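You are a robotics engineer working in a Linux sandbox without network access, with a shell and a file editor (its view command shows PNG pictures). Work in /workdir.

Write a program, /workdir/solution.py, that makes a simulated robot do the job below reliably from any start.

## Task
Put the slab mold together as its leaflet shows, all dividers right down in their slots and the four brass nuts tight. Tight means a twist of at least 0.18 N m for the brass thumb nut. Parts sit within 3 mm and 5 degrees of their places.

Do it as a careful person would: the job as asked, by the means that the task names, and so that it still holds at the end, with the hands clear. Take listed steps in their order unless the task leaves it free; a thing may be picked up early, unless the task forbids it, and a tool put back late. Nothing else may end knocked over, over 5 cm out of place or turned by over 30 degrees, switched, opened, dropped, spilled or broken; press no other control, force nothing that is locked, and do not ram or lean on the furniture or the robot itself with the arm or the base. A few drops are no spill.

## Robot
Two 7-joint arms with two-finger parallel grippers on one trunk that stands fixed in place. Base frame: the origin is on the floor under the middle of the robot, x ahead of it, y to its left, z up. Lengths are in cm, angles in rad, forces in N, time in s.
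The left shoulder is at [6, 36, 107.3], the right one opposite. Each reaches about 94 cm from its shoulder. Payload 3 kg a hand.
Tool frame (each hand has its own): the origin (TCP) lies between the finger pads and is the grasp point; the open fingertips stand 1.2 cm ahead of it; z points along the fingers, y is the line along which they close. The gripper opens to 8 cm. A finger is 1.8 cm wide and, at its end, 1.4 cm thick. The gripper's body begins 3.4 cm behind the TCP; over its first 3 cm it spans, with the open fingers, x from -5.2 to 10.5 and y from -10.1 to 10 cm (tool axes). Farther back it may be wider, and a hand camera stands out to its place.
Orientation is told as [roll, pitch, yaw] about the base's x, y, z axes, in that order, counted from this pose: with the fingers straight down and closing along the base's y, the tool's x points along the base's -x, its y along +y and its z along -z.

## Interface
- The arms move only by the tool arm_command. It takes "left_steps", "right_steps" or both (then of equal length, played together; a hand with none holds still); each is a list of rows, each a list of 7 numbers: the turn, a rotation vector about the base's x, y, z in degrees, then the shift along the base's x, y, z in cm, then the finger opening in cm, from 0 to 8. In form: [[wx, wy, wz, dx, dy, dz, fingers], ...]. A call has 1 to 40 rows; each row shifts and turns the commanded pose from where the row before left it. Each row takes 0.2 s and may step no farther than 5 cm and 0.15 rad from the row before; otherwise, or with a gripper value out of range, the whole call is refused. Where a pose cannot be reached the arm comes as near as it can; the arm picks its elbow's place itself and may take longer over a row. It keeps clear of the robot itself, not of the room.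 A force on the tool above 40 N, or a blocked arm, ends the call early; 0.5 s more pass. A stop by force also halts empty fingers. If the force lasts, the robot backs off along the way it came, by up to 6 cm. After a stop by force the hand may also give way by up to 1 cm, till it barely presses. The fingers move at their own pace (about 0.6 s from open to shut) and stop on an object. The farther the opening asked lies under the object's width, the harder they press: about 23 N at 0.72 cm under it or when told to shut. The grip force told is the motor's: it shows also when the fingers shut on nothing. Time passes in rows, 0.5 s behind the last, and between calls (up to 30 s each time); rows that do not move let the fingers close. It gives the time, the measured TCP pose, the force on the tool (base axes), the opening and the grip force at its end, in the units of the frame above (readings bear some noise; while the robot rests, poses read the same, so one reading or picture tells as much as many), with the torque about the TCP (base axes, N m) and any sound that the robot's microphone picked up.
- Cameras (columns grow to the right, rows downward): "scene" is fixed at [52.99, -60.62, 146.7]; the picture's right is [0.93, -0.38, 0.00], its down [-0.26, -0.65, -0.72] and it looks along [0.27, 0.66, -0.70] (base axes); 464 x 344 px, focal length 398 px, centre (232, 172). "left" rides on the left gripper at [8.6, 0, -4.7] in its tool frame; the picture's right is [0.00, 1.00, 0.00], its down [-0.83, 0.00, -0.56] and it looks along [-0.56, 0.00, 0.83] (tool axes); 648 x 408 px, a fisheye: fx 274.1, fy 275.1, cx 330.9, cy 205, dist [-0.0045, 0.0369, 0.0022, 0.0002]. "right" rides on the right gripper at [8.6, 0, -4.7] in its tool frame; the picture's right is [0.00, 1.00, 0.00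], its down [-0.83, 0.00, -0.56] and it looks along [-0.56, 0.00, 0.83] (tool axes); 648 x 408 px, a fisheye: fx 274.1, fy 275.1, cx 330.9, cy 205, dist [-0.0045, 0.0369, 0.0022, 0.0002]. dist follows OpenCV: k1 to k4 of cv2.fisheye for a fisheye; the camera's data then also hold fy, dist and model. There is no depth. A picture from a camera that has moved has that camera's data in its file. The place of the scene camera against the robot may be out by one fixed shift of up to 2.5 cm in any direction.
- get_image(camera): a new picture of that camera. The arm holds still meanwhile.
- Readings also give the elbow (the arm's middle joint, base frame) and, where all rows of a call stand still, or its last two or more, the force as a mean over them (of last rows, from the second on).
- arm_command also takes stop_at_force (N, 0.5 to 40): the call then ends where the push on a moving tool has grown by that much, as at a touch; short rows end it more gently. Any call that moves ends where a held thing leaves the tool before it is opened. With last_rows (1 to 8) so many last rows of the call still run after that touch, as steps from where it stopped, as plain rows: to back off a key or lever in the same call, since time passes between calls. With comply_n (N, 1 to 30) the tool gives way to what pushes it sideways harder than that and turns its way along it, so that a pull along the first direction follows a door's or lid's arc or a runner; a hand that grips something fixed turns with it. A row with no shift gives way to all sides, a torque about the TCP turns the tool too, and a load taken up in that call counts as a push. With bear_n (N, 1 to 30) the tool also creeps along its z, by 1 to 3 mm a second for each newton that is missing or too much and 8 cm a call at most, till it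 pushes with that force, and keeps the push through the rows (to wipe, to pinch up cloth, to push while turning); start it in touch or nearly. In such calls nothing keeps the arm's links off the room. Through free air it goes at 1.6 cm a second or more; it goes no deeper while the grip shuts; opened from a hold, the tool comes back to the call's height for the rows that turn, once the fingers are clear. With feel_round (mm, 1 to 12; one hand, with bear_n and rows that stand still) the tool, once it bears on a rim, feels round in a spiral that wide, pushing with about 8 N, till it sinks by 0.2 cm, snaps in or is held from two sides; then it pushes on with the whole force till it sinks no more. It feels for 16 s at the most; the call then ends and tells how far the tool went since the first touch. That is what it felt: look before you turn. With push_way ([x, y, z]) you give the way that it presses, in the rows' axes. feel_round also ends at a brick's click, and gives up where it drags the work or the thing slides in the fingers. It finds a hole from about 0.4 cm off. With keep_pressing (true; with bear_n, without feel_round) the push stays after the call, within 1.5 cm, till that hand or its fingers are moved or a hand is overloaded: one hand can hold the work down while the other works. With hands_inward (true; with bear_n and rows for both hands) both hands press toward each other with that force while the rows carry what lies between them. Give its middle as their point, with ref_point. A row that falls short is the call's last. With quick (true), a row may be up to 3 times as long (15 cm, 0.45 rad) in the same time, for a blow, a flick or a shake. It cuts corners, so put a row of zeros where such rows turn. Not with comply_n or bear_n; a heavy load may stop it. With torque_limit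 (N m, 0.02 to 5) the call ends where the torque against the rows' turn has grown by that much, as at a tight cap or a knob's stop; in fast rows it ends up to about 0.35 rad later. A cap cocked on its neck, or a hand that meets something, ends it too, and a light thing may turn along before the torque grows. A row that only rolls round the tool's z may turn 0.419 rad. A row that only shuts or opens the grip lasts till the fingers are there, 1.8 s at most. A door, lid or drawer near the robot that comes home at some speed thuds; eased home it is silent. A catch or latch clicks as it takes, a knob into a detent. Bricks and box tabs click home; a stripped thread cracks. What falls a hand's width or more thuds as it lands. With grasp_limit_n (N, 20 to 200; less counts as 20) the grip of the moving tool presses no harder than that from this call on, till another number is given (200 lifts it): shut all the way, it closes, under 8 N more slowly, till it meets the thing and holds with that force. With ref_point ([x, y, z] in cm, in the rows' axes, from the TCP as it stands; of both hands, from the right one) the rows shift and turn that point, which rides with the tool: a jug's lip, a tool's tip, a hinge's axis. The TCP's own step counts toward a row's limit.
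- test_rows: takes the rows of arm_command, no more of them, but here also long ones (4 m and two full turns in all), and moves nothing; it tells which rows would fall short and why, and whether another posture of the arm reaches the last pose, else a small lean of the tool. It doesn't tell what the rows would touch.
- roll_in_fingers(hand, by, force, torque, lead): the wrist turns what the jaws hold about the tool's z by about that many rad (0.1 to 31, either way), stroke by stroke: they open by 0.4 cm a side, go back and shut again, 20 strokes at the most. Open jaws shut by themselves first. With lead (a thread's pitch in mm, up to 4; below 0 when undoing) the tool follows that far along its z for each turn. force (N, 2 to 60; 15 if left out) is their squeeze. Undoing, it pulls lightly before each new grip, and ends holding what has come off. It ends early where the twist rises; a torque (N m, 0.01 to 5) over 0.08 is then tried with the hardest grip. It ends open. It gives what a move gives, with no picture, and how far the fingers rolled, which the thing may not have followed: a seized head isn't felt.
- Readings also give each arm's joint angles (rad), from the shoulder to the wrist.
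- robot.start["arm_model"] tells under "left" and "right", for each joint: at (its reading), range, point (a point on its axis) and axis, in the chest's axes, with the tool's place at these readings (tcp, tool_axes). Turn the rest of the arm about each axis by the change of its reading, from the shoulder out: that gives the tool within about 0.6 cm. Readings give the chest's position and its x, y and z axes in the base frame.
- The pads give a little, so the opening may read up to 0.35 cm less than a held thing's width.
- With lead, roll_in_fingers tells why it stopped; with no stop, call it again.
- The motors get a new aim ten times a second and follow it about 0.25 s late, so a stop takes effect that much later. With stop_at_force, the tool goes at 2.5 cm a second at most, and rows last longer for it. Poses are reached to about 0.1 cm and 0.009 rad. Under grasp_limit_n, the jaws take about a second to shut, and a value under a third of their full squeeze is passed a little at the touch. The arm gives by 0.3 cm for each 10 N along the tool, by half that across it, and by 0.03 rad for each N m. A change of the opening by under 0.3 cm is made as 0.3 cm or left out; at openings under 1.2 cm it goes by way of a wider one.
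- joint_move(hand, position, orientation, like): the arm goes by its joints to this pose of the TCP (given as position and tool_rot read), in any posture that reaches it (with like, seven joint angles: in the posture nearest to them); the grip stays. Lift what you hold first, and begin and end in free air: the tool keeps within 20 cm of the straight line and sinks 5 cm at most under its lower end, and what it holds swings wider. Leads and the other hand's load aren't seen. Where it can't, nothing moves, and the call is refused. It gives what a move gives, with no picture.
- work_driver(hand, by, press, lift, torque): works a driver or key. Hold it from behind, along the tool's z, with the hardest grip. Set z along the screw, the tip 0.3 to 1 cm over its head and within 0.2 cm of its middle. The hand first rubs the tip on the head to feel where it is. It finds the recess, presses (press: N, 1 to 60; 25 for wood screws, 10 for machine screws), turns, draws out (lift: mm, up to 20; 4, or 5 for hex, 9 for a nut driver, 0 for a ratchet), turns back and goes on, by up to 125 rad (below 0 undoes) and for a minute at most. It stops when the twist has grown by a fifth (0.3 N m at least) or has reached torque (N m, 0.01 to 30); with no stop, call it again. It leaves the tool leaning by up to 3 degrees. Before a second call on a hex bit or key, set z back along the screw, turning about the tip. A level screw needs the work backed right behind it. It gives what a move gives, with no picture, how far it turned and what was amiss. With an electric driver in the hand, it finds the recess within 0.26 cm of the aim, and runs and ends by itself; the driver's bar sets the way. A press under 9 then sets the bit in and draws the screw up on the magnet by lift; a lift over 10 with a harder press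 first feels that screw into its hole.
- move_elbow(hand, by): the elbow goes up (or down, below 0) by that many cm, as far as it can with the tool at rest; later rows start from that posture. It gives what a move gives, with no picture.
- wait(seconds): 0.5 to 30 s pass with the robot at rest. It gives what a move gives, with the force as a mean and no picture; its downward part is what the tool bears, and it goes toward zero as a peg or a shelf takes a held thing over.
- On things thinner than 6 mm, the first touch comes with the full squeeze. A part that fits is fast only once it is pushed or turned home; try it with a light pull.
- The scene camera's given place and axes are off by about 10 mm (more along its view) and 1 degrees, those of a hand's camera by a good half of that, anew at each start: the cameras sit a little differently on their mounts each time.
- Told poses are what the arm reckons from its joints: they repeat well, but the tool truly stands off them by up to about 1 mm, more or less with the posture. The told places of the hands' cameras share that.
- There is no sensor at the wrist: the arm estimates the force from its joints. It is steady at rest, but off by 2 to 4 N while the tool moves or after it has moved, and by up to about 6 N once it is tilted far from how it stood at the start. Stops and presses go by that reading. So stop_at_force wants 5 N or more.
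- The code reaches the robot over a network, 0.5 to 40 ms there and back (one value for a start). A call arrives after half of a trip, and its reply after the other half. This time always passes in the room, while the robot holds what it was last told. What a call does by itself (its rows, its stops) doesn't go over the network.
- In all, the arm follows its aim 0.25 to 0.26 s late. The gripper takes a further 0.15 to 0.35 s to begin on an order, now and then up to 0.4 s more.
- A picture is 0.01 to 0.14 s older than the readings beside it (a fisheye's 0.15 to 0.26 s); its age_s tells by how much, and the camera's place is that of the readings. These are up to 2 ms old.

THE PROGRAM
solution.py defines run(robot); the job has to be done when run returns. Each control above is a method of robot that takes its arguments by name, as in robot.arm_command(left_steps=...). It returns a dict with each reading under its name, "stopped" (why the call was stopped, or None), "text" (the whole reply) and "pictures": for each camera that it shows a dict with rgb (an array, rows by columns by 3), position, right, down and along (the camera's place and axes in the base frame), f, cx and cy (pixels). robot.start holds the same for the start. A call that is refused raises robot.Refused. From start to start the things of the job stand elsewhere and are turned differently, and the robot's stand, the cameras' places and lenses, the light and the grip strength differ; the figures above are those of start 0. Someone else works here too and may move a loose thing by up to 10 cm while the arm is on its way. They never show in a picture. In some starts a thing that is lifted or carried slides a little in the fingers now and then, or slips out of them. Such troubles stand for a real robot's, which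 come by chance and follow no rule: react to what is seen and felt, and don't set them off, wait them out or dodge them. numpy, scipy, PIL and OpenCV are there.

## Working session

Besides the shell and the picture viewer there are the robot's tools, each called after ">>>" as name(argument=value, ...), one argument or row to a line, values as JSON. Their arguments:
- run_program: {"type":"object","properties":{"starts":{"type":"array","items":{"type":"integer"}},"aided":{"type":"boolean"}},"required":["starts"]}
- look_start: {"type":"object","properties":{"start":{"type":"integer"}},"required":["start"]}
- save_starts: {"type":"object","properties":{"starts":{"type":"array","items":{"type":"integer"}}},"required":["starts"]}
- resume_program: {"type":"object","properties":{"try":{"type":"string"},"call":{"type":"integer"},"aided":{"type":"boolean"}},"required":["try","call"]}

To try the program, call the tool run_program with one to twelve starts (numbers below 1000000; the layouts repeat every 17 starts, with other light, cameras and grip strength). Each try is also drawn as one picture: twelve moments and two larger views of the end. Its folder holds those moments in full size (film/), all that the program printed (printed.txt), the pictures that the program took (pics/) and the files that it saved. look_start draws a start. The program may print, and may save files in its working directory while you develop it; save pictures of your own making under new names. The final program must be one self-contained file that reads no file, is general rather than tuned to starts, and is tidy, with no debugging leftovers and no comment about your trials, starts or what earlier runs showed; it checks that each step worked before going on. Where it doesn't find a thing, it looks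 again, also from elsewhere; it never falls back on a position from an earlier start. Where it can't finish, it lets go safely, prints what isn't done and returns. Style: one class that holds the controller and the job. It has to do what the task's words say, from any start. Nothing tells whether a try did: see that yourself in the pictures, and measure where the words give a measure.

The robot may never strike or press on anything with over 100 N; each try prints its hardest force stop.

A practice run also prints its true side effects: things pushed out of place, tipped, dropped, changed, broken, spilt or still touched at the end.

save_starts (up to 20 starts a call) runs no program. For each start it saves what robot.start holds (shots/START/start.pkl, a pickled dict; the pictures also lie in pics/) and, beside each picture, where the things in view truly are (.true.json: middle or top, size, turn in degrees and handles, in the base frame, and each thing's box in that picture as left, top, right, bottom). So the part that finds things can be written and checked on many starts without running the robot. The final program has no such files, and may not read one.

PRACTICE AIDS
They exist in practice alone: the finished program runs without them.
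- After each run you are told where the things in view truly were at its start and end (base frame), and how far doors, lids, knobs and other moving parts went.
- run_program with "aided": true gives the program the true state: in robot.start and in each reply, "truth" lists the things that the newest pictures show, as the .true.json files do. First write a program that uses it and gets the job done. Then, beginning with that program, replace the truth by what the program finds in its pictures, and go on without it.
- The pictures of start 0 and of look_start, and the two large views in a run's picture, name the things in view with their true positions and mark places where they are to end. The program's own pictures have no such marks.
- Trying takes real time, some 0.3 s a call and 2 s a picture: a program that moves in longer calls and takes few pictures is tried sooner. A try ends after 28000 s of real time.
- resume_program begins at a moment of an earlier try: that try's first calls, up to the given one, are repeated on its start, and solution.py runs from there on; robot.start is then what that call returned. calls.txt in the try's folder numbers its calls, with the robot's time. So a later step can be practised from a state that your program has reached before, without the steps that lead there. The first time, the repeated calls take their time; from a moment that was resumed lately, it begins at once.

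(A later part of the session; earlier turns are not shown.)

```bash
cd /workdir && cat src/d_move.py src/z_run.py
```

```text
    # ------------------------------------------------------------------ moving

    @staticmethod
    def check(condition, mishap):
        """Breaks off the present attempt unless the condition holds."""
        if not condition:
            raise InterruptedError(mishap)

    def wrist_middle(self, hand, frame):
        """The yaw at which the wrist stands in the middle of its range, for a tool at this place."""
        x, y, _ = frame[:3, 3] - self.shoulder[hand]
        return np.arctan2(y, x) - .8 * SIDE[hand]

    def attitude(self, hand, frame):
        """A tool pose as place, tilt and yaw, with the yaw counted the way round that the wrist can go."""
        axis = np.cross((0, 0, 1), -frame[:3, 2])
        tilt = axis * np.arccos(min(1, -frame[2, 2])) / max(norm(axis), 1e-9)
        middle = self.wrist_middle(hand, frame)
        return np.r_[frame[:3, 3], tilt, middle + wrapped(heading(pose(turn=-tilt) @ frame @ DOWN) - middle)]

    def spare_reach(self, hand, frame):
        """By how much the arm could stretch farther at this tool pose."""
        x, y, z = (self.shoulder[hand] - frame[:3, 3]) @ frame[:3, :3]
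        return ARM - np.hypot(np.hypot(x, y) - WRIST_OFFSET, z + WRIST)

    def within_reach(self, hand, frame):
        """The tool pose, drawn toward the shoulder as far as the arm's reach asks."""
        step = pose(.01 * (self.shoulder[hand] - frame[:3, 3]) * (1, 1, 0))
        while self.spare_reach(hand, frame) < 1.5:
            frame = step @ frame
        return frame

    def follow(self, hand, poses, opening=None, **options):
        """Moves through tool poses, one a row; tells whether the move ran to its end."""
        self.opening[hand] = self.opening[hand] if opening is None else opening
        rows = [np.r_[np.degrees(twist(after @ inv(before))[3:]), (after - before)[:3, 3], self.opening[hand]].tolist()
                for before, after in zip([self.aim[hand]] + poses, poses)]
        for first in range(0, len(rows), 40):
            self.reading = self.robot.arm_command(**{hand + '_steps': rows[first:first + 40]}, **options)
            if self.reading['stopped']:
                break
        miss = twist(inv(poses[-1]) @ self.tool_pose(hand))
        arrived = not self.reading['stopped'] and norm(miss[:3]) < .8 and norm(miss[3:]) < .1
        self.aim[hand] = poses[-1] if arrived else self.tool_pose(hand)
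        if part := self.load(hand):
            self.check(self.holds(part), f'a {NAME[part.kind]} slipped out of the fingers')
        return arrived

    def holds(self, part):
        """Whether the fingers are still on the part."""
        return self.reading[part.carrier + '_grip_width'] > .55 * part.width

    def move(self, hand, goal, opening=None, step=3.5, **options):
        start, end = self.attitude(hand, self.aim[hand]), self.attitude(hand, goal)
        way = end - start
        count = int(max(norm(way[:3]) / step, (norm(way[3:6]) + abs(way[6])) / .14)) + 1
        poses = [pose(a[:3], a[3:6]) @ level(0, 0, 0, a[6]) @ DOWN for a in np.linspace(start, end, count + 1)[1:]]
        return self.follow(hand, poses, opening, **options)

    def grip(self, hand, opening):
        self.follow(hand, [self.aim[hand]] * 7, opening)
        return self.reading[hand + '_grip_width']

    def overhead(self, hand, frame):
        """The tool pose, raised if need be till the hand and its load pass over everything."""
        bottom = lowest(frame, gripper_boxes(8)).min()
        if part := self.load(hand):
            bottom = min(bottom, lowest(frame @ self.in_hand(part), part.shape.bounds[None])[0])
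        return raised(frame, max(0, self.table + TRAVEL - frame[2, 3], self.table + HEADROOM - bottom))

    def rise(self, hand):
        goal = self.overhead(hand, self.aim[hand])
        way = (goal - self.aim[hand])[2, 3]
        return way < .05 or (self.move(hand, raised(self.aim[hand], min(way, 1.5)), step=.5, stop_at_force=20)
                             and self.move(hand, goal, step=1.5))

    def travel(self, hand, goal, opening=None):
        """Goes to a pose over the top of everything; larger turns are made near the robot, where there is room."""
        self.park(OTHER[hand])
        self.parked.discard(hand)
        if not self.rise(hand):
            return False
        start, over = self.aim[hand], self.overhead(hand, goal)
        stops = [over, goal]
        if norm(twist(inv(start) @ goal)[3:]) > .3:
            out = (start[:2, 3] + goal[:2, 3]) / 2 - self.shoulder[hand][:2]
            middle = np.r_[self.shoulder[hand][:2] + out * np.clip(norm(out), 58, 69) / norm(out),
                           max(start[2, 3], over[2, 3])]
            stops = [self.within_reach(hand, pose(middle - frame[:3, 3]) @ frame) for frame in (start, goal)] + stops
        return all(self.move(hand, stop, opening) for stop in stops if not np.allclose(stop, self.aim[hand]))

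    def park(self, *hands):
        """Takes hands out of the way, to their own side, and gives the arms their natural posture again."""
        for hand in set(hands) - self.parked:
            place = [62, 46 * SIDE[hand], self.table + 24]
            self.rise(hand)
            try:
                self.reading = self.robot.joint_move(hand=hand, position=place, orientation=[0, 0, 0],
                                                     like=[0, .2, 0, 2.1, 0, .8, 0])
                self.aim[hand] = self.tool_pose(hand) if self.reading['stopped'] else tool(place, 0)
            except self.robot.Refused:
                self.move(hand, tool(place, 0))
            self.parked.add(hand)

    # ------------------------------------------------------------------ planning

    def obstacles(self, *left_out):
        """Points on everything that stands about, but for the things left out and those in a hand."""
        points = [self.clutter]
        for thing in self.things:
            if not isinstance(thing.carrier, str) and all(thing is not other for other in left_out):
                points.append(apply(self.where(thing), thing.shape.skin))
        return np.vstack(points)

    def pose_cost(self, hand, frame, opening, obstacles):
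        """How awkward a tool pose is for the reach, the wrist and the room around the gripper."""
        spare = self.spare_reach(hand, frame)
        if spare < .8 or frame[2, 2] > -.4 or opening > 8:
            return np.inf
        boxes, turned = gripper_boxes(opening), abs(self.attitude(hand, frame)[6] - self.wrist_middle(hand, frame))
        heights = lowest(frame, boxes) - self.table
        if turned > 2.7 or heights[:6].min() < .8 or heights.min() < -.25:
            return np.inf
        local = apply(inv(frame), obstacles)
        room = box_distance(local[(abs(local + (0, 0, 12)) < (11.5, 11.2, 14.1)).all(1)], boxes).min(initial=9)
        if room < .1:
            return np.inf
        return .4 * max(0, 3.5 - spare) ** 2 + .2 * turned + 4 * max(0, turned - 2.3) + 6 * max(0, .9 - room) ** 2

    def grasps(self, part):
        """The ways to take a part as it lies: by its faces or, if it lies flat, by its top and bottom edges.

        Each has a cost, a tool pose in the part's frame, and the turn by which the closing fingers bring the part
        into line. A ready grasp is one by which it can go into its slot.
        """
        nut, wall, roll = part.kind == 'nut', part.kind in WALLS, np.arctan2(*self.where(part)[2, 1:3])
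        offsets = (0,) if nut else np.arange(-4, 5) * STRIDE[part.kind]
        yaws, leans = np.arange(0, 2 * np.pi, np.pi / 12 if nut else np.pi), np.radians(np.arange(-35, 41, 5))
        for quarter in range(1 if nut else 4):
            flat, lying = quarter % 2, posture(part.shape, quarter)
            slants = [(tilt, wrapped(quarter * np.pi / 2 + tilt - roll)) for tilt in np.arange(-3, 4) / 5]
            turns = [(8 * abs(tilt) + (20 if flat else 6) * abs(slant), (slant, 0, 0))
                     for tilt, slant in slants if abs(slant) < (.3 if flat else .65)]
            if wall and not quarter and abs(roll) < .1:
                turns += [(20 * abs(skew), (0, 0, skew)) for skew in np.arange(-4, 5) / 4 if skew]
            for offset, yaw, lean in product(offsets, yaws, leans) if turns else ():
                tab = part.kind in DIVIDERS and not (offset or quarter)
                height = lying[2, 3] + WALL * (not quarter) - .8 + 1.6 * tab
                if nut or flat:
                    height = (.45 if nut else .15) + (FINGERTIP - .3) * np.cos(lean) + .9 * abs(np.sin(lean))
                frame = inv(lying) @ tool((offset, 0, height), yaw, lean) @ pose((0, 0, -.3))
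                for cost, turn in [(0, (0, 0, 0))] if nut else turns:
                    yield Record(cost=cost + .5 * abs(offset) + max(3 * lean, -4 * lean), pose=frame, turn=turn,
                                 quarter=quarter, flat=flat, lean=lean, ready=tab or (not quarter and (nut or wall)))

    @staticmethod
    def span(part, frame, clearance=0.):
        """The opening at which fingers at this pose in the part's frame go round it."""
        x, y, z = apply(inv(frame), part.shape.skin).T
        span = 2 * abs(y[(abs(x) < 1.1) & (z < FINGERTIP + .2)]).max(initial=0)
        return max(1.4, span + clearance) if clearance else span

    def plan(self, part, grasps, goals, hands=SIDE):
        """The cheapest way to take a part by one of the grasps and set it at one of the goals (cost, pose)."""
        here, others, best = self.where(part), self.obstacles(part), Record(cost=np.inf)
        around, place_costs = np.vstack([others, apply(here, part.shape.skin)]), {}
        there = others if part.slot is None else self.obstacles(self.base, *self.fitted())
        least = min((extra for extra, _ in goals), default=np.inf)
        for grasp, hand in product(sorted(grasps, key=lambda grasp: grasp.cost), hands):
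            if grasp.cost + least >= best.cost:
                break
            turned = pose(grasp.pose[:3, 3], grasp.turn) @ pose(-grasp.pose[:3, 3])
            frame = here @ turned @ grasp.pose
            if self.spare_reach(hand, frame) < .8 or (grasp.turn[2] and self.room(part, here @ turned, others) < .7):
                continue
            openings = [self.span(part, turned @ grasp.pose, clearance) for clearance in (.9, .45)]
            cost, opening = min((self.pose_cost(hand, frame, opening, around), opening) for opening in openings)
            cost += grasp.cost + 4 * sum(abs(frame - failed).max() < .3 for failed in self.failed_picks)
            for k, (extra, goal) in enumerate(goals):
                key = hand, k, id(grasp.pose)
                if cost + extra < best.cost and key not in place_costs:
                    place_costs[key] = self.pose_cost(hand, goal @ grasp.pose, self.span(part, grasp.pose, .9), there)
                if cost + extra + place_costs.get(key, np.inf) < best.cost:
                    best = Record(cost=cost + extra + place_costs[key], part=part, hand=hand, grasp=grasp, frame=frame,
                                  opening=opening, goal=goal, handover=None)
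        return best if np.isfinite(best.cost) else None

    def plan_handover(self, part, goals):
        """The cheapest way to pick up a flat part near one end, so that the other hand can take it by its top."""
        plans, grasps = [], [grasp for grasp in self.grasps(part) if grasp.flat and -.4 < grasp.lean < -.15]
        for giver, sense in product(SIDE, (1, -1)):
            meeting = pose((68, 0, self.table + 20), (0, -1.15, 0)) @ level(0, 0, 0, sense * SIDE[giver] * np.pi / 2)
            outer = [grasp for grasp in grasps if sense * grasp.pose[0, 3] > 5.3 and sense * grasp.pose[0, 0] > 0]
            taking = tool((0, 0, 3.5 if part.kind in WALLS else 5.1), np.pi * (sense < 0))
            cost = 0 if part.kind in WALLS else min(
                self.pose_cost(OTHER[giver], goal @ taking, 1.4, self.obstacles(part)) for _, goal in goals)
            if plan := self.plan(part, outer, [(cost + 8, meeting)], [giver]):
                plan.handover = taking
                plans.append(plan)
        return min(plans, key=lambda plan: plan.cost, default=None)

    @staticmethod
    def room(thing, frame, points):
        """How far the nearest of the points is from a thing at this pose."""
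        local, bounds = apply(inv(frame), points), thing.shape.bounds
        return box_distance(local[((local > bounds[0] - 5) & (local < bounds[1] + 5)).all(1)], bounds[None]).min(initial=5)

    def resting_places(self, part, quarter=0, avoid=()):
        """Free places (cost, pose) to set a part down within easy reach, clear of the base poses to avoid."""
        here, others, lying, places = self.where(part), self.obstacles(part), posture(part.shape, quarter), []
        for x, y in product(np.arange(60, 83, 2.), np.arange(*AREA[2:], 2.)):
            near = others[norm(others[:, :2] - (x, y), axis=1) < part.shape.bounds[1, 0] + 5]
            spare = sorted(self.spare_reach(hand, tool((x, y, self.table + 3), 0)) for hand in SIDE)
            for yaw in np.arange(1 if part.kind == 'nut' else 8) * np.pi / 8 if spare[1] > 1.5 else ():
                frame = level(x, y, self.table, yaw) @ lying
                room = min(self.room(part, frame, near), self.margin(part, frame) - 1.5)
                if room > .8 and not self.in_way(part, frame, avoid):
                    cost = .1 * norm((frame - here)[:2, 3]) + max(0, 4 - room) + max(0, 5 - spare[not quarter])
                    places += [(cost, level(x, y, self.table, yaw + turn) @ lying) for turn in (0, np.pi)]
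        if part.kind == 'short' and avoid and not quarter:
            taken = [other.link.frame[1, 3] for other in self.things if other.carrier is self.base]
            places += [(-3, self.where(self.base) @ level(0, y, PLATE, turn)) for y in (-2, 2) for turn in (0, np.pi)
                       if all(abs(y - other) > 2.5 for other in taken)]
        return sorted(places, key=lambda place: place[0])

    def in_way(self, thing, frame, base_poses):
        """Whether a thing at this pose would touch the base at one of these poses."""
        points = apply(frame, thing.shape.skin)
        return any(self.room(self.base, base, points) < 1 for base in base_poses)

    def work(self):
        """Does the job. Where it can't go on, it frees the hands and prints what is left."""
        if not any(self.survey() for _ in range(3)):
            print('Not done: nothing is put together, as the base is not to be seen.')
            return
        steps = list(self.steps())
        try:
            while steps:
                self.persist(steps[0][1])
                steps.pop(0)
            print('The mold is put together and its nuts are tight.')
        except (RuntimeError, self.robot.Refused) as reason:
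            print(f'Not done ({reason}):', ', '.join(name for name, _ in steps))
            with suppress(RuntimeError, self.robot.Refused):
                self.free_hands()
        with suppress(InterruptedError):
            self.park(*SIDE)


def run(robot):
    MoldBuilder(robot).work()
```

```bash
cd /workdir && sed -n 1,230p src/e_job.py
```

```text
    # ------------------------------------------------------------------ keeping track

    def views_from(self, hand, frames):
        return [self.look(hand, ARM_SPREAD) for frame in frames
                if self.spare_reach(hand, frame) > 1.4 and self.travel(hand, frame, 8.)]

    def sweep(self):
        """Pictures of the whole table from straight above, from places that change each time."""
        views, shift = [], (0, 3, -3)[self.sweeps % 3]
        self.sweeps += 1
        for hand, side in sorted(SIDE.items(), reverse=True):
            ys = [y + shift for y in (-26, -15, -4, 7, 20, 32, 44, 56) if side * (y - 6) > -3][::-side]
            places = [(63 + abs(shift), y) for y in ys] + [(80 + shift, y) for y in ys[::-1]]
            frames = [tool((x, y, self.table + 20), 0) for x, y in places]
            views += self.views_from(hand, [tool(frame[:3, 3], self.wrist_middle(hand, frame) - 2.2 * side, .5)
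                                            for frame in frames])
        return views

    def circle(self, place):
        """Pictures of one place from all round."""
        hand = 'left' if place[1] > 0 else 'right'
        middle = self.wrist_middle(hand, pose(place))
        frames = [tool((*place[:2], self.table + 17), middle + turn) @ pose((3, 0, 0)) for turn in np.arange(-2, 3) * 1.2]
        return self.views_from(hand, [self.within_reach(hand, frame) for frame in frames])

    def survey(self):
        """Finds the base, calibrates the cameras on it, then finds the parts and whatever else stands about."""
        views = self.sweep()
        places = self.base_places(views, WHITE)
        if not places:
            return False
        self.base = self.thing('base', places[0])
        x, y, _ = places[0][:3, 3]
        for hand, side in SIDE.items():
            aside = np.clip(y + 5 * side, *sorted((0, 36 * side)))
            views += self.views_from(hand, [tool((x - back, aside, self.table + 17), yaw * side, lean) for back, yaw, lean
                                            in ((6, -1.57, 0), (8, 0, -.35), (12, 0, .17), (8, 1.05, 0))])
        if not self.calibrate(views):
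            return False
        self.things, self.home = [self.base], self.where(self.base)
        self.take_stock(views)
        self.scenery = self.clutter
        return True

    def take_stock(self, views):
        """Finds the missing parts, looking closer at those that don't stand upright, and maps the rest."""
        self.find_parts(views)
        self.find_parts(views)
        for kind in self.missing():
            for place in self.patches(views, kind)[:4]:
                if kind in self.missing():
                    views = views + self.circle(place)
                    self.find_stray(views, kind, place)
        self.map_table(views)

    def search(self):
        """Looks over the table anew, after something turned out not to be where it was."""
        views = self.sweep()
        self.find_mold(views)
        self.confirm(views, self.loose())
        self.take_stock(views)

    def measure_mold(self, part, slot):
        """Measures the mold from over both ends of a slot, with the tool turned as it will be for the held part."""
        hand, frame, views = part.carrier, self.where(self.base) @ slot, []
        over = self.overhead(hand, self.hold_at(part, frame))
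        sight, eye = over[:3, :3] @ (-.37, 0, .93), (over @ self.mount[hand].frame)[:3, 3]
        for end in apply(frame, part.shape.bounds * (1, 0, 0) + (0, np.clip(inv(slot)[1, 3], -5, 5), WALL)):
            shift = end + sight * (eye - end)[2] / sight[2] - eye
            self.check(self.travel(hand, self.within_reach(hand, pose(shift) @ over)), 'the way to the mold is blocked')
            views.append(self.look(hand))
        self.travel(hand, over)
        self.check(self.measure(views, [self.base] + self.fitted()), 'the mold is not where it was')

    # ------------------------------------------------------------------ taking and setting down

    def approach(self, plan):
        """Puts the open fingers round the part, looking at it on the way; False if the plan no longer suits."""
        part, hand, planned = plan.part, plan.hand, self.where(plan.part)
        back, things = pose((0, 0, -3)), [self.base] + self.fitted()
        if part.slot is None:
            things = [part] + [other for other in self.loose() if other is not part
                               and self.room(other, self.where(other), plan.frame[None, :3, 3]) < 4.5]
        over = raised(plan.frame @ back, max(0, self.table + TRAVEL - 3.5 - (plan.frame @ back)[2, 3]))
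        self.failed_picks.append(plan.frame)
        self.check(self.travel(hand, over, plan.opening), f'the way to a {NAME[part.kind]} is blocked')
        self.check(self.measure([self.look(hand)], things, reach=1), f'a {NAME[part.kind]} is not where it was')
        for close in (False, True):
            if close:
                self.measure([self.look(hand)], things[:1], (5, 2))
            moved = self.where(part) @ inv(planned)
            frame = level(*apply(moved, plan.frame[:3, 3]), heading(moved)) @ pose(-plan.frame[:3, 3]) @ plan.frame
            if not close:
                if np.isinf(self.pose_cost(hand, frame, plan.opening, self.obstacles(part))):
                    self.failed_picks.pop()
                    return False
                self.move(hand, raised(frame @ back, max(0, (self.aim[hand] - frame @ back)[2, 3])))
                self.move(hand, frame @ back, step=.5, stop_at_force=10)
            self.move(hand, frame, step=.5, stop_at_force=10)
            self.check(norm((self.aim[hand] - frame)[:3, 3]) < .4, f'the way to a {NAME[part.kind]} is blocked')
        if plan.grasp.flat and part.kind in DIVIDERS:
            self.move(hand, raised(frame, -.6), step=.08, stop_at_force=6)
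        plan.depth = (inv(frame) @ self.tool_pose(hand))[:3, 3] * plan.grasp.flat
        return True

    def shut_on(self, part, hand, grasp):
        """Shuts the fingers at a pose in the part's frame; tells whether they are on it."""
        width = self.span(part, grasp)
        if not .55 * width < self.grip(hand, 0.) < width + .3:
            return False
        part.carrier, part.slot, part.width, part.grasp = hand, None, width, link(inv(grasp))
        part.link = link(np.eye(4), ASTRAY if abs(grasp[2, 1]) > .5 else GRASPED)
        return True

    def take(self, part, hand, grasp):
        """Shuts the fingers on the part, lifts it and measures how it sits in them."""
        opening, part.origin = self.opening[hand], self.where(part)
        if not (self.shut_on(part, hand, grasp) and self.rise(hand)):
            self.forget(part)
            self.grip(hand, opening)
            self.check(False, f'a {NAME[part.kind]} did not come along')
        self.measure([self.look(hand)], [part])

    def pick(self, plan):
        if not self.approach(plan):
            return False
        self.take(plan.part, plan.hand, plan.grasp.pose @ pose(plan.depth))
        self.failed_picks.pop()
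        return True

    def steady(self, part):
        """Measures the held part again; tells whether it sits in the fingers as it did."""
        frame = part.link.frame
        return self.measure([self.look(part.carrier)], [part], (8, 4, 2)) and norm((part.link.frame - frame)[:3, 3]) < .2

    def hold_at(self, part, frame):
        """The tool pose that brings the held part to this pose."""
        return frame @ inv(self.in_hand(part))

    def let_go(self, part, frame, spread):
        """Opens the hand, leaving the part at a pose on the table or on the base."""
        hand, opening = part.carrier, self.span(part, inv(self.in_hand(part)), .9)
        on_base = lowest(frame, part.shape.bounds[None])[0] > self.table + 1
        self.rest(part, self.base if on_base else None, frame, spread)
        self.grip(hand, opening)

    def set_down(self, part, frame):
        """Brings the held part over a pose, lowers it till it rests there and opens the hand."""
        hand, goal = part.carrier, self.hold_at(part, frame)
        self.check(self.travel(hand, raised(goal, 5)), 'the way to a free place is blocked')
        self.move(hand, raised(goal, -.3), step=.25, stop_at_force=8)
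        self.let_go(part, frame, ON_TABLE if part.kind not in DIVIDERS and frame[2, 2] > .9 else ASTRAY)

    def spare_place(self, part):
        """A free place on the table for the held part, the way up that it is held; else where it came from."""
        hand, others, up = part.carrier, self.obstacles(), -self.in_hand(part)[2]
        quarter = round(np.arctan2(up[1], up[2]) / (np.pi / 2)) % 4
        least, best = np.inf, level(*part.origin[:2, 3], self.table, heading(part.origin)) @ posture(part.shape, quarter)
        for cost, frame in self.resting_places(part, quarter):
            goal = self.hold_at(part, frame)
            cost += abs(self.attitude(hand, goal) - self.attitude(hand, self.aim[hand]))[6]
            if cost < least and (cost := cost + self.pose_cost(hand, goal, part.width + .9, others)) < least:
                least, best = cost, frame
        return best

    def regrip(self, part):
        """Stands the held part on the table between the opened fingers, where it rights itself, and takes it anew."""
        hand, grasp, place = part.carrier, inv(part.grasp.frame), self.spare_place(part)
        self.set_down(part, place)
        self.move(hand, place @ grasp, step=.25, stop_at_force=8)
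        self.check(self.measure([self.look(hand)], [part], reach=2), f'a {NAME[part.kind]} is not where it was put')
        along = (inv(place) @ self.where(part))[0, 3]
        self.move(hand, place @ pose((along, 0, 0)) @ grasp, step=.25, stop_at_force=8)
        self.take(part, hand, grasp)

    def hand_over(self, plan):
        """Holds out a part that was picked up flat, and takes it by its top with the other hand."""
        part, giver, taker = plan.part, plan.hand, OTHER[plan.hand]
        self.check(self.travel(giver, self.hold_at(part, plan.goal)), 'the way between the hands is blocked')
        self.check(self.measure([self.look(giver)], [part], reach=1), f'a {NAME[part.kind]} has shifted in the fingers')
        self.parked.discard(taker)
        ready = self.where(part) @ plan.handover @ pose((0, 0, -5))
        way = pose((0, 18 * SIDE[taker], 4)) @ ready, ready
        self.check(all(self.move(taker, stop, 4.) for stop in way), 'the hands do not meet')
        self.measure([self.look(taker)], [part])
        self.check(self.move(taker, self.where(part) @ plan.handover, step=.5, stop_at_force=10), 'the hands do not meet')
        self.check(self.shut_on(part, taker, plan.handover), f'a {NAME[part.kind]} was not handed over')
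        self.grip(giver, WALL + 1.5)
        self.move(giver, self.aim[giver] @ pose((0, 0, -5)), step=1)
        self.move(giver, pose((0, 18 * SIDE[giver], 0)) @ self.aim[giver])
        self.park(giver)
        self.measure([self.look(taker)], [part])

    def shift(self, parts, avoid=()):
        """Moves the handiest of these parts to a free place within easy reach."""
        plans = []
        for part in parts:
            grasps = list(self.grasps(part))
            for quarter in {grasp.quarter for grasp in grasps}:
                goals = self.resting_places(part, quarter, avoid)[:30]
                plans.append(self.plan(part, [grasp for grasp in grasps if grasp.quarter == quarter], goals))
        plan = min(filter(None, plans), key=lambda plan: plan.cost, default=None)
        self.check(plan, f'a {NAME[parts[0].kind]} is out of reach')
        if self.pick(plan):
            self.set_down(plan.part, plan.goal)

    # ------------------------------------------------------------------ fitting parts into the mold

    def slots(self, kind):
        """Where parts of a kind belong, in the base's frame, the ones nearer to the robot first."""
        frames = {'long': [level(0, s * STUD_Y, PLATE, (1 - s) * np.pi / 2) for s in (1, -1)],
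                  'short': [level(s * SHORT_X, 0, PLATE, -s * np.pi / 2) for s in (1, -1)],
                  'blue': [level(0, s * BLUE_Y, PLATE) for s in (1, -1)],
                  'yellow': [level(x, 0, PLATE, np.pi / 2) for x in YELLOW_X],
                  'nut': [level(a * STUD_X, b * STUD_Y, PLATE + WALL) for a in (1, -1) for b in (1, -1)]}[kind]
        return sorted(frames, key=lambda frame: round((self.home @ frame)[0, 3]))

    def seat(self, part, slot):
        """The part's pose in its slot, shifted to where the grooves that take its ends have come to stand."""
        if part.kind in TAKER:
            ends = []
            for end in apply(slot, part.shape.bounds * (1, 0, 0)):
                wall = min(self.fitted(TAKER[part.kind]), key=lambda wall: norm(wall.slot[:3, 3] - end))
                ends.append(apply(wall.link.frame @ inv(wall.slot), end + (0, 0, WALL))[:2])
            slot = level(*np.mean(ends, 0), PLATE, np.arctan2(*(ends[1] - ends[0])[::-1]))
        return self.where(self.base) @ slot

    def miss(self, part, frame):
        """How far the two ends of a part's foot are off this pose, in its axes."""
```

```bash
cd /workdir && sed -n 231,460p src/e_job.py
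```

```text
        ends = part.shape.bounds * (.92, 0, 0)
        return apply(inv(frame) @ self.where(part), ends) - ends

    def line_up(self, part, frame):
        """Brings the held part to a pose, correcting the aim till the arm's reading is as near as it gets."""
        hand, goal = part.carrier, self.hold_at(part, frame)
        self.move(hand, goal, step=.6, stop_at_force=10)
        for attempt in range(14):
            self.reading = self.robot.wait(seconds=.5)
            miss = abs(self.miss(part, frame)).max(0)
            if (miss[:2].max() < .025 + .003 * attempt and miss[2] < .15) or miss.max() > .8:
                break
            self.move(hand, self.aim[hand] @ pose(*.7 * twist(inv(self.tool_pose(hand)) @ goal).reshape(2, 3)))
        return miss.max() < .8

    def lower(self, part, frame):
        """Lowers the held part straight down to the height of a pose, or till it meets something."""
        goal = raised(self.aim[part.carrier], (frame - self.where(part))[2, 3])
        return self.move(part.carrier, goal, step=.2, stop_at_force=8)

    def wiggle(self, part, seat, size):
        """Works the held part to and fro while it sinks a little, so that it finds its way past an edge."""
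        hand, start, phases = part.carrier, self.aim[part.carrier], np.linspace(0, 2 * np.pi, 121)[1:]
        ways = np.c_[.7 * size * np.sin(3 * phases), size * np.sin(9 * phases), -.08 * phases]
        self.follow(hand, [pose(seat[:3, :3] @ way) @ start for way in ways], stop_at_force=16)
        self.move(hand, raised(start, (self.aim[hand] - start)[2, 3]))

    def insert(self, part, seat, attempt):
        """Lowers the held wall or divider into its slot; tells whether it is past all edges."""
        entry = STUD_TOP - PLATE if part.kind == 'long' else WALL
        if not self.line_up(part, raised(seat, entry + .5)):
            return False
        if attempt:
            self.lower(part, raised(seat, entry + .1))
            self.wiggle(part, seat, .3)
        for size in (.18, .27, .36, 0):
            self.lower(part, raised(seat, -.2))
            if self.miss(part, seat)[:, 2].mean() < .7:
                return True
            if size:
                self.wiggle(part, seat, size)
        return False

    def press_home(self, hand, part, seat):
        """Presses the middle of a part's top with one fingertip; tells whether it is right down."""
        top, grasp = part.shape.bounds[1, 2], inv(seat) @ self.aim[hand]
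        tip = tool((0, 0, top), np.pi * (grasp[0, 0] > 0), np.arcsin(grasp[2, 0]))
        tip = tip @ pose((0, self.opening[hand] / 2 + .6, 0))
        tip = seat @ raised(tip, top - lowest(tip, gripper_boxes(self.opening[hand])).min())
        self.move(hand, raised(self.aim[hand], (tip - self.aim[hand])[2, 3] + 2), step=.5)
        self.move(hand, raised(tip, 2))
        for force in (10, 25):
            self.move(hand, raised(tip, -1), step=.15, stop_at_force=force)
            self.reading = self.robot.wait(seconds=.5)
            height = (self.tool_pose(hand) - tip)[2, 3]
            if abs(height) < .25:
                break
        return abs(height) < .25

    def start_nut(self, part, seat, attempt):
        """Feels the held nut onto its stud; tells whether it has sunk over the tip."""
        hand, tip = part.carrier, STUD_TOP - PLATE - WALL
        if not self.line_up(part, raised(seat, tip + .5)):
            return False
        self.lower(part, raised(seat, tip))
        self.reading = self.robot.arm_command(**{hand + '_steps': [[0] * 7] * 3}, bear_n=8, feel_round=3 + attempt)
        self.aim[hand] = self.tool_pose(hand)
        miss = self.miss(part, seat).mean(0)
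        return self.holds(part) and .3 < miss[2] < tip - .2 and norm(miss[:2]) < .5

    def tighten(self, hand):
        """Runs a started nut down its stud; tells whether two strokes in a row met the torque that makes it tight."""
        stops = 0
        for call in range(10):
            self.reading = self.robot.roll_in_fingers(hand=hand, by=4 * np.pi, force=23, lead=1,
                                                      torque=TIGHT if call < 6 else .85 * TIGHT)
            self.aim[hand], self.opening[hand] = self.tool_pose(hand), self.reading[hand + '_grip_width']
            stops = stops + 1 if 'torque' in (self.reading['stopped'] or '') else 0
            if stops == 2:
                return True
        return False

    def put_in(self, part, slot):
        """Puts the held part into its slot, gripping it anew after each failure, and checks how it sits."""
        hand, nut = part.carrier, part.kind == 'nut'
        for attempt in range(4):
            if attempt or not part.matches:
                self.regrip(part)
            self.measure_mold(part, slot)
            seat = self.seat(part, slot)
            if self.steady(part) and (self.start_nut if nut else self.insert)(part, seat, attempt):
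                break
        else:
            self.check(False, f'a {NAME[part.kind]} does not go in')
        if nut:
            self.rest(part, self.base, self.where(self.base) @ slot, IN_MOLD)
            done = self.tighten(hand)
        else:
            self.let_go(part, self.where(self.base) @ slot, IN_MOLD)
            done = self.press_home(hand, part, seat)
        self.rise(hand)
        self.measure([self.look(hand)], [part, self.base] + self.fitted(), (8, 4, 2))
        self.park(*[hand] * nut)
        self.check(done, f'a {NAME[part.kind]} is not home')
        part.slot = slot

    def fill(self, kind, slot):
        """One attempt to fill a slot; tells whether it is filled. What lies in the slot's way goes first."""
        turns = {'blue': 2, 'yellow': 2, 'nut': 8}.get(kind, 1)
        goals = [(0, self.where(self.base) @ slot @ pose(turn=(0, 0, 2 * np.pi * k / turns))) for k in range(turns)]
        empty = self.thing(kind, goals[0][1])
        parts = [part for part in self.loose(*COUNT)
                 if self.room(empty, goals[0][1], apply(self.where(part), part.shape.skin)) < .3] or self.loose(kind)
        self.check(parts, f'a {NAME[kind]} is not to be found')
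        plans, limit = [], .1 if kind == 'nut' else 3 if kind in WALLS else np.inf
        for part in (part for part in parts if part.kind == kind):
            grasps = [grasp for grasp in self.grasps(part) if grasp.ready and grasp.cost < limit]
            plans.append(self.plan(part, grasps, goals) or self.plan_handover(part, goals))
        plan = min(filter(None, plans), key=lambda plan: plan.cost, default=None)
        if plan is None:
            self.shift(parts)
            return False
        if not self.pick(plan):
            return False
        part, goal = plan.part, plan.goal
        if plan.handover is not None:
            self.hand_over(plan)
            if kind in WALLS:
                self.set_down(part, self.spare_place(part))
                return False
            goal = min((goal for _, goal in goals),
                       key=lambda goal: self.pose_cost(part.carrier, self.hold_at(part, goal), 1.4, self.obstacles()))
        self.put_in(part, slot @ inv(goals[0][1]) @ goal)
        return True

    # ------------------------------------------------------------------ moving the base

    def lane(self, goal):
        start = self.where(self.base)
        return [pose(share * (goal - start)[:3, 3]) @ start for share in np.linspace(0, 1, 6)[1:]]

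    def blocking(self, goal):
        lane = self.lane(goal)
        return [thing for thing in self.loose() if thing.carrier is None and self.in_way(thing, self.where(thing), lane)]

    def working_place(self):
        """A pose of the base, drawn toward the robot, at which the hand nearer to the nuts reaches all studs."""
        nuts = [self.where(nut)[1, 3] for nut in self.loose('nut')]
        hand, places = 'left' if sum(nuts) >= 0 else 'right', []
        for x, y in product(np.arange(0, 15.1, .5), range(-8, 9, 2)):
            frame = pose((-x, y, 0)) @ self.where(self.base)
            spare = min(self.spare_reach(hand, tool((frame @ slot)[:3, 3], 0)) for slot in self.slots('nut'))
            overhang = max(0, -1.5 - self.margin(self.base, frame))
            cost = .1 * x + .5 * abs(y) + 8 * max(0, 1.8 - spare) + 20 * overhang
            if cost < min((place[0] for place in places), default=np.inf):
                blocking = sum({'short': 1, 'nut': 2, 'long': 4}.get(thing.kind, 30) for thing in self.blocking(frame))
                places.append((cost + blocking, frame))
        return min(places, key=lambda place: place[0])[1]

    def slide_base(self, goal, within):
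        """One attempt to clear the way or to slide the mold by its nearer long wall; tells whether it is there."""
        if abs(self.miss(self.base, goal)[:, :2]).max() < within:
            return True
        if parts := [thing for thing in self.blocking(goal) if thing.kind != 'holder']:
            self.shift(parts, self.lane(goal))
            return False
        wall = min(self.fitted('long'), key=lambda wall: self.where(wall)[0, 3])
        grasps = [grasp for grasp in self.grasps(wall) if not grasp.turn[2] and abs(grasp.turn[0]) < .1]
        plan = self.plan(wall, grasps, [(0, goal @ wall.link.frame)])
        self.check(plan, 'the mold is out of reach')
        if self.approach(plan):
            self.failed_picks.pop()
            self.grip(plan.hand, 0.)
            carried = inv(self.tool_pose(plan.hand)) @ self.where(self.base)
            self.move(plan.hand, goal @ inv(self.where(self.base)) @ self.aim[plan.hand], step=.6)
            self.grip(plan.hand, plan.opening)
            slid = self.tool_pose(plan.hand) @ carried
            self.rest(self.base, None, level(*slid[:2, 3], self.table, heading(slid)), BASE_SPREAD)
            self.rise(plan.hand)
            self.check(self.measure([self.look(plan.hand)], [self.base] + self.fitted(), reach=1),
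                       'the mold did not follow the hand')
        return False

    # ------------------------------------------------------------------ the job

    def free_hands(self):
        """Sets down what the hands still hold; a part that got lost is forgotten."""
        for hand in SIDE:
            part = self.load(hand)
            with suppress(InterruptedError):
                if part and self.holds(part):
                    self.set_down(part, self.spare_place(part))
            if part and part.carrier == hand:
                self.forget(part)
                self.grip(hand, max(1.4, part.width + .9))

    def persist(self, attempt):
        """Repeats an attempt till it tells that its step is done, looking anew after each mishap."""
        mishaps = []
        for _ in range(24):
            try:
                if attempt():
                    return
            except InterruptedError as mishap:
                mishaps.append(str(mishap))
                print('Trying again:', mishap)
                self.free_hands()
                if len(mishaps) == 8:
                    break
                self.search()
        raise RuntimeError(mishaps[-1] if mishaps else 'it does not succeed')

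    def steps(self):
        """The steps of the job in the leaflet's order, each as a name and an attempt."""
        for kind in COUNT:
            for number, slot in enumerate(self.slots(kind), 1):
                yield f'{NAME[kind]} {number}', partial(self.fill, kind, slot)
                if (kind, number) == ('long', 1):
                    yield 'drawing the base near', lambda: self.slide_base(self.working_place(), .6)
        yield 'putting the mold back', partial(self.slide_base, self.home, .2)
```

```bash
cd /workdir && cat dev/build.py dev/tail.py dev/lg.sh dev/ed.py dev/dumps.py dev/t_plan.py dev/t_world.py
```

```text
"""build.py [key=value ...]: solution.py = src + dev tail; 'final' builds the clean program"""
import sys,glob,os
src=''.join(open(f).read() for f in sorted(glob.glob('/workdir/src/[a-y]_*.py')))
open('/workdir/dev/sol.py','w').write(src)
if sys.argv[1:]==['final']: out=src+open('/workdir/src/z_run.py').read()
else:
    cfg={}
    for a in sys.argv[1:]:
        k,v=a.split('='); cfg[k]=int(v) if v.lstrip('-').isdigit() else v
    if 'resume' in cfg:
        r,k=cfg['resume'].split(':'); cfg['resume']=f'/workdir/runs/{r}/ck{k}.pkl'
        import pickle; print('resume try',r,'call',pickle.load(open(cfg['resume'],'rb'))['_call'])
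    extra=open(cfg['extra']).read() if 'extra' in cfg else ''
    out=src+open('/workdir/dev/tail.py').read().replace('#CFG#',repr(cfg)).replace('#EXTRA#',extra)
compile(out,'solution.py','exec'); open('/workdir/solution.py','w').write(out)


# ---- development tail (never part of the final program)
import pickle, time, traceback, os
CFG = #CFG#
np.set_printoptions(precision=2, suppress=True, linewidth=200)
LOG = open('log.txt', 'w')
START = int(os.getcwd().split('start')[-1]) if 'start' in os.getcwd() else 0
RNG = np.random.default_rng(START + 1000 * CFG.get('seed', 0))
class Proxy:
    def __init__(s, r): s.r, s.start, s.n, s.t, s.pic = r, r.start, 0, 0, 0; s.Refused = r.Refused; s.truth = []; s.seen = []; s.drop = None
    def __getattr__(s, name):
        def call(**k):
            if name == 'arm_command' and s.drop and s.drop[0] + '_steps' in k and len(k) == 1 + ('stop_at_force' in k and k['stop_at_force'] == 20):
                hand, left, width = s.drop; rows = [list(r) for r in k[hand + '_steps']]
                if left >= len(rows) or not np.any(np.array(rows)[:, :6]): s.drop[1] = max(0, left - len(rows))
                else:
                    s.drop = None; rows = (rows + [[0] * 7] * 3)[:min(left + 3, 40)]
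                    for r in rows[left:]: r[6] = max(1.3, width + .8)
                    call(**{hand + '_steps': rows}); r = dict(call(**{hand + '_steps': [[0] * 7] * 6})); r['stopped'] = 'dev drop'
                    log('DEVDROP at', r[hand + '_position']); return r
            s.n += 1
            try: r = getattr(s.r, name)(**k)
            except s.Refused as e: log('REFUSED', name, e); raise
            s.t = r.get('time', s.t)
            if name == 'get_image':
                s.pic = s.n; t = r.get('truth') or []; s.truth = t if isinstance(t, list) else sum(t.values(), [])
                s.seen = [o for o in s.seen if not any(o['name'] == t['name'] and norm(np.subtract(o['centre'], t['centre'])) < .25 for t in s.truth)] + s.truth
            if name == 'roll_in_fingers': log('  rolled', r[k['hand'] + '_position'])
            if r.get('stopped') and 'as much as was asked' not in r['stopped']: log('STOP', name, r['stopped'][:170])
            extra = [l for l in r.get('text', '').split('\n') if name != 'get_image' and l.strip() and not l.startswith(('left_', 'right_', 'chest', 'time:')) and 'joints allow' not in l and 'stops so far' not in l and not l.startswith('truth') and not (r.get('stopped') and r['stopped'] in l)]
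            if extra: log('TEXT', ' | '.join(extra)[:400])
            return r
        return call
PX = None
def log(*a):
    LOG.write('%d %.0fs %s\n' % (PX.n, PX.t, ' '.join(str(x) for x in a))); LOG.flush()
def print(*a): log('PRINT', *a)
def tw(T): return (twist(T) * [1, 1, 1, 57.3, 57.3, 57.3]).round(2)
def wrap(name, show=None, before=None):
    f = getattr(MoldBuilder, name)
    def g(self, *a, **k):
        if before: before(self, *a, **k)
        r = f(self, *a, **k)
        try: show and show(self, r, *a, **k)
        except Exception as e: log('logfail', name, repr(e))
        return r
    setattr(MoldBuilder, name, g)
def s_fit(m, ms, views, things, searches=None): m._ms = ms
def fm(a): return '[' + ' '.join('%.2f' % x for x in np.ravel(a)) + ']'
TN = {'long': 'long mold', 'short': 'short mold', 'blue': 'long div', 'yellow': 'cross div', 'nut': 'nut', 'base': 'mold base', 'holder': 'holder'}
def tilt(m, p): return np.degrees(np.arccos(np.clip(m.where(p)[2, 2], -1, 1)))
def terr(m, p, truth=None):
    c = apply(m.where(p), p.shape.bounds.mean(0)); ts = [t for t in truth or PX.truth if TN[p.kind] in t['name']]
    if not ts: return ''
    t = min(ts, key=lambda t: norm(c - t['centre']))
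    return ' E%s y%.1f t%s/%.0f' % (fm(c - t['centre']), t['yaw'] if p.kind == 'nut' else (np.degrees(heading(m.where(p))) - t['yaw'] + 90) % 180 - 90, t['tilt'], tilt(m, p))
def draw(m, views):
    if not CFG.get('draw', 1): return
    os.makedirs('fit', exist_ok=True)
    for v in views:
        im = cv2.resize(np.uint8(v.image.clip(0, 255)), None, fx=2, fy=2, interpolation=cv2.INTER_CUBIC)
        for e in m._ms:
            if e.view is v:
                for u, x, w in zip(e.found - e.across * e.miss[:, None], e.miss, e.weight):
                    cv2.circle(im, tuple(int(c) for c in (u + .5) * 2), 1, (0, 0, 255) if w < .2 else (0, 255, 0) if abs(x) < 1 else (255, 0, 0), -1)
        cv2.imwrite('fit/%d_%s.jpg' % (v._n, v.hand), im[:, :, ::-1])
def s_measure(m, r, views, parts, *a, **k):
    p = parts[0]
    rel = tw(p.link.frame if not isinstance(p.carrier, str) else inv(p.link.belief) @ p.link.frame)
    out = '%s[%s] m%.2f n%d %s' % (p.kind, p.carrier if isinstance(p.carrier, str) else 'T' if p.carrier is None else 'B', p.match, p.shown, fm(rel))
    log('  measure', r, out + terr(m, p), *['%s%.0f/%d!' % (t.kind[0], 100 * t.match, t.shown) for t in parts[1:] if not t.matches and t.shown > 15])
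    draw(m, views)
def desc(p):
    g = p.grasp
    return '%s %s cost %.1f open %.1f' % (p.part.kind, p.hand, p.cost, p.opening) + ''.join(' %s%.0f' % (n, v) for n, v in (('off', g.pose[0, 3]), ('lean', g.lean * 57.3), ('skew', g.turn[2] * 57.3), ('slant', g.turn[0] * 57.3), ('roll', p.frame[2, 1] * 57.3), ('q', g.quarter)) if abs(v) > .6) + ' HANDOVER' * (p.handover is not None) + ' at ' + fm(p.frame[:3, 3])
def dump_views(m, views, rest, name):
    os.makedirs('dump', exist_ok=True)
    d = {k: v for k, v in m.__dict__.items() if k not in ('robot', '_ms', 'reading', 'shapes')}
    d['reading'] = {k: v for k, v in m.reading.items() if k != 'pictures'}; d['_truth'] = PX.truth; d['_seen'] = PX.seen
    vs = [Record(**{**v.__dict__, 'image': cv2.imencode('.png', np.uint8((v.image / v._bal).round()))[1], 'classes': None, 'known': None, 'depth': None}) for v in views]
    class Pk(pickle.Pickler):
        def persistent_id(s, o): return next((k for k, sh in m.shapes.items() if o is sh), None)
    with open('dump/%04d%s.pkl' % (PX.n, name), 'wb') as fh: Pk(fh).dump((d, vs, *rest))
def s_search(m, r):
    out = []
    for kind in TN:
        ts = [t for t in PX.seen if TN[kind] in t['name']]; ps = [p for p in m.things if p.kind == kind]
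        cs = [apply(m.where(p), p.shape.bounds.mean(0)) for p in ps]
        out += ['UNSEEN %s %s t%s' % (kind, fm(t['centre']), t['tilt']) for t in ts if not any(norm(c - t['centre']) < .5 for c in cs)]
        out += ['GHOST %s %s' % (kind, fm(c)) for c in cs if ts and not any(norm(c - t['centre']) < .5 for t in ts)]
    log('SEARCH done; missing', m.missing(), *out); m._call = PX.n; dump(m, 'cks%d.pkl' % PX.n)
def s_stray(m, r, views, kind, place):
    p = m.things[-1]
    log('STRAY', r, kind, fm(place[:2]), *(['m%.2f c%.2f' % (p.match, p.colour), 'B' if p.carrier else 'T', fm(apply(m.where(p), p.shape.bounds.mean(0))), terr(m, p, PX.seen)] if r else []))
    if r: draw(m, views[-5:])
def s_shut(m, r, part, hand, grasp):
    if r and CFG.get('drops') and PX.drops < CFG.get('maxdrops', 5) and abs(grasp[2, 1]) < .5 and part.kind in CFG.get('kinds', 'long,short,blue,yellow,nut').split('/')[START % len(CFG.get('kinds', '').split('/'))] and RNG.random() < CFG['drops'] / 100:
        PX.drop = [hand, int(RNG.integers(2, 32)), part.width]; PX.drops += 1
def b_search(m): PX.seen = []; PX.drop = None
wrap('fit', s_fit); wrap('measure', s_measure, lambda m, views, things, *a, **k: CFG.get('dump') and dump_views(m, views, (things, (a, k)), ''))
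wrap('approach', lambda m, r, plan: r or log('REPLAN'), lambda m, plan: log('approach', desc(plan)))
wrap('look', lambda m, r, *a: r.__dict__.update(_n=PX.pic, _bal=m.balance[r.hand]))
wrap('line_up', lambda m, r, part, frame: log('  lined up', r, fm(m.miss(part, frame))))
wrap('lower', lambda m, r, part, frame: log('  lowered', r, fm(m.miss(part, frame)), 'h %.2f' % (frame[2, 3] - m.table - PLATE), 'F', m.reading[part.carrier + '_ft_force']))
wrap('grip', lambda m, r, hand, opening: log('grip', hand, '%.1f' % opening, r, m.reading[hand + '_gripper_force'], 'z %.2f' % (m.reading[hand + '_position'][2] - m.table)))
wrap('follow', lambda m, r, hand, poses, *a, **k: r or (k.get('stop_at_force', 20) != 20 and m.reading['stopped']) or log('NOT ARRIVED', hand, fm(poses[-1][:3, 3]), fm(tw(inv(poses[-1]) @ m.tool_pose(hand))), m.reading[hand + '_joint angles'], m.reading[hand + '_ft_force']))
wrap('take_stock', lambda m, r, v: log('found', 'missing', m.missing(), 'table %.2f' % m.table, ' '.join('%s(%.0f,%.0f)%.0f' % (t.kind[0], *m.where(t)[:2, 3], 100 * t.match) for t in m.things if t.slot is None)))
wrap('wiggle', lambda m, r, part, seat, size: log('  wiggled', size, fm(m.miss(part, seat)), 'F', m.reading[part.carrier + '_ft_force']))
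wrap('insert', lambda m, r, part, seat, attempt: log('INSERT', part.kind, r, attempt, fm(m.miss(part, seat))))
wrap('start_nut', lambda m, r, part, seat, attempt: log('INSERT', part.kind, r, attempt, fm(m.miss(part, seat).mean(0))))
wrap('press_home', lambda m, r, hand, part, seat: log('PRESS', part.kind, r, '%.2f' % (lowest(m.tool_pose(hand), gripper_boxes(m.opening[hand])).min() - seat[2, 3] - part.shape.bounds[1, 2]), 'F', m.reading[hand + '_ft_force']))
wrap('steady', lambda m, r, part: r or log('UNSTEADY', part.kind, m.reading[part.carrier + '_grip_width']))
wrap('regrip', None, lambda m, part: log('REGRIP')); wrap('hand_over', lambda m, r, plan: log('HANDED OVER'), lambda m, plan: log('HANDOVER'))
wrap('set_down', None, lambda m, part, frame: log('set down', part.kind, fm(frame[:3, 3])))
wrap('shut_on', s_shut); wrap('put_in', lambda m, r, *a: setattr(PX, 'drop', None)); wrap('let_go', lambda m, r, *a: setattr(PX, 'drop', None))
wrap('line_up', None, lambda m, *a: setattr(PX, 'drop', None))
wrap('search', s_search, b_search)
wrap('find_stray', s_stray, lambda m, views, kind, place: dump_views(m, views, (kind, place), 's'))
wrap('find_mold', None, lambda m, views: dump_views(m, views, (None, None), 'a'))
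#EXTRA#
def dump(m, name):
    d = {k: v for k, v in m.__dict__.items() if k not in ('robot', 'reading', 'view', '_ms')}
    pickle.dump(d, open(name, 'wb'))
def run(robot):
    import builtins
    global PX
    PX = Proxy(robot); PX.drops = 0; t0 = time.time(); first = 0; name = 'survey'
    try:
        if CFG.get('resume'):
            m = MoldBuilder.__new__(MoldBuilder); m.__dict__.update(pickle.load(open(CFG['resume'], 'rb')))
            m.robot, m.reading, first, PX.n = PX, robot.start, m._step, m._call
            m.shapes = mold_shapes()
            for t in m.things: t.shape = m.shapes[t.kind]
        else:
            m = MoldBuilder(PX); assert any(m.survey() for _ in range(3))
        for k, (name, step) in enumerate(m.steps()):
            if k < first: continue
            m._step, m._call = k, PX.n; dump(m, 'ck%d.pkl' % k); log('=== STEP', k, name)
            if k == CFG.get('stop') or time.time() - t0 > CFG.get('real', 1e9): break
            m.persist(step)
        else: name = 'ALL DONE'; m.park(*SIDE)
        if CFG.get('then'): globals()[CFG['then']](m)
    except Exception as e:
        log('FAILED', traceback.format_exc()[-700:]); name += ' ' + repr(e)
    log('end', name); builtins.print(name, 'real %.0f' % (time.time() - t0))
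#!/bin/bash
# lg.sh RUN_startS [from-call] : compact log
awk -v f=${2:-0} '$1>=f' /workdir/runs/$1/log.txt | grep -v "measure True\|found missing \[\]\|lined up True\|lowered\|rolled\|heard" | cut -c1-${W:-200}
class F:
    def __init__(s,p): s.p='/workdir/'+p; s.s=open(s.p).read()
    def rep(s,a,b):
        assert s.s.count(a)==1,(s.s.count(a),a); s.s=s.s.replace(a,b); return s
    def between(s,a,b,new):
        i=s.s.index(a); j=s.s.index(b,i) if b else len(s.s); s.s=s.s[:i]+new+s.s[j:]; return s
    def __enter__(s): return s
    def __exit__(s,t,*a):
        if t is None: open(s.p,'w').write(s.s)
import sys; sys.path.insert(0,'/workdir/dev')
from off import *
SH=mold_shapes()
class Un(pickle.Unpickler):
    def persistent_load(s,k): return SH[k]
def load(path,classes=False):
    d,vs,things,searches=Un(open(path,'rb')).load()
    m=MoldBuilder.__new__(MoldBuilder); m.__dict__.update(d); m.shapes=SH
    for v in vs:
        v.image=cv2.imdecode(v.image,1)*v._bal
        if classes: v.classes=colour_classes(v.image)
    return m,vs,things,searches
TN = {'long': 'long mold', 'short': 'short mold', 'blue': 'long div', 'yellow': 'cross div', 'nut': 'nut', 'base': 'mold base', 'holder': 'holder'}
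def terr(m,p,view=None):
    c = apply(m.where(p,view), p.shape.bounds.mean(0)); ts = [t for t in m._truth if TN[p.kind] in t['name']]
    return c-min(ts, key=lambda t: norm(c - t['centre']))['centre'] if ts else np.full(3,np.nan)
import sys; sys.path.insert(0,'/workdir/dev')
from off import *
def world(L):
    m=MoldBuilder.__new__(MoldBuilder); m.__dict__.update(pickle.load(open(f'/workdir/dev/W{L}.pkl','rb'))); m.shapes=mold_shapes()
    for t in m.things: t.shape=m.shapes[t.kind]
    return m
def desc(p):
    g=p.grasp
    return '%s%s%.0f'%(p.part.kind[0],p.hand[0].upper(),p.cost)+''.join('_%s%.0f'%(n,v) for n,v in (('o',g.pose[0,3]),('l',g.lean*57.3),('s',g.turn[2]*57.3),('r',g.turn[0]*57.3*(abs(g.turn[0])>.15)),('q',g.quarter)) if abs(v)>.6)+'H'*(p.handover is not None)
if __name__=='__main__':
  for s in map(int,sys.argv[1:]):
    m=world(s); out=[]; t0=time.time()
    def pick(p):
        out.append(desc(p)); m.p=p; part=p.part; m.aim[p.hand]=m.overhead(p.hand,p.frame)
        part.origin=m.where(part); part.carrier,part.width,part.grasp,part.link=p.hand,m.span(part,p.grasp.pose),link(inv(p.grasp.pose)),link(np.eye(4))
        m.tool_pose=lambda h:m.aim[h]
        if norm((m.spare_place(part)-part.origin)[:2,3])<1e-6: out[-1]+='[NOSPARE]'
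        return True
    def set_down(part,goal):
        c=m.base if goal[2,3]>m.table+1 else None; m.rest(part,c,goal,ON_TABLE); out[-1]+='>B' if c else '>(%.0f,%.0f)'%tuple(goal[:2,3])
    def put_in(part,slot): m.rest(part,m.base,m.where(m.base)@slot,IN_MOLD); part.slot=slot
    m.pick=pick; m.set_down=set_down; m.put_in=put_in
    def nosearch(*a): raise RuntimeError('search')
    m.search=nosearch
    sb=m.slide_base
    def slide(goal,within):
        def appr(p): out.append('DRAG'+desc(p)+'>(%.1f,%.1f)'%tuple(goal[:2,3])); m.base.link.frame=goal; return False
        m.approach=appr; return sb(goal,within)
    m.slide_base=slide
    for name,step in list(m.steps()):
        try: m.persist(step)
        except RuntimeError as e: out.append('FAIL '+str(e)); break
    print(s,' '.join(out),'%.0fs'%(time.time()-t0),flush=True)
"""survey offline on recorded pictures -> dev/W<layout>.pkl"""
import sys; sys.path.insert(0,'/workdir/dev')
from off import *
TN = {'long': 'long mold', 'short': 'short mold', 'blue': 'long div', 'yellow': 'cross div', 'nut': 'nut', 'base': 'mold base', 'holder': 'holder'}
R16={s%17:s for s in (19,22,24,28,32,34,35,38,42,43,44,48)}
for L in map(int,sys.argv[1:]):
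    t0=time.time()
    if L in R16:
        run=f'016_start{R16[L]}'; last=int(open(f'runs/{run}/log.txt').readline().split()[0])
        n=sum(int(f.split('/')[-1].split('_')[0])<=last for f in glob.glob(f'runs/{run}/pics/*.json'))-3
        m,V=replay(run,n)
    else: m,V=survey(L)
    m.base=m.thing('base',m.base_places(V,WHITE)[0]); ok=m.calibrate(V); m.things=[m.base]; m.home=m.where(m.base)
    m.circle=lambda p:print('CIRCLE',p) or []
    m.take_stock(V)
    T=layout(L); err=[]
    for t in m.things:
        c=apply(m.where(t),t.shape.bounds.mean(0)); ts=[x for x in T if TN[t.kind] in x['name']]
        err.append(min(norm((c-x['centre'])[:2]) for x in ts) if ts else np.nan)
    print(L,len(V),ok,'table %.2f'%m.table,'missing',m.missing(),'n',len(m.things),'worst %.2f %s'%(np.nanmax(err),m.things[np.nanargmax(err)].kind),'minmatch %.2f'%min(t.match for t in m.things),'clutter',len(m.clutter),'%.0fs'%(time.time()-t0),flush=True)
    pickle.dump({k:v for k,v in m.__dict__.items() if k not in('robot','reading','circle')},open(f'dev/W{L}.pkl','wb'))
```

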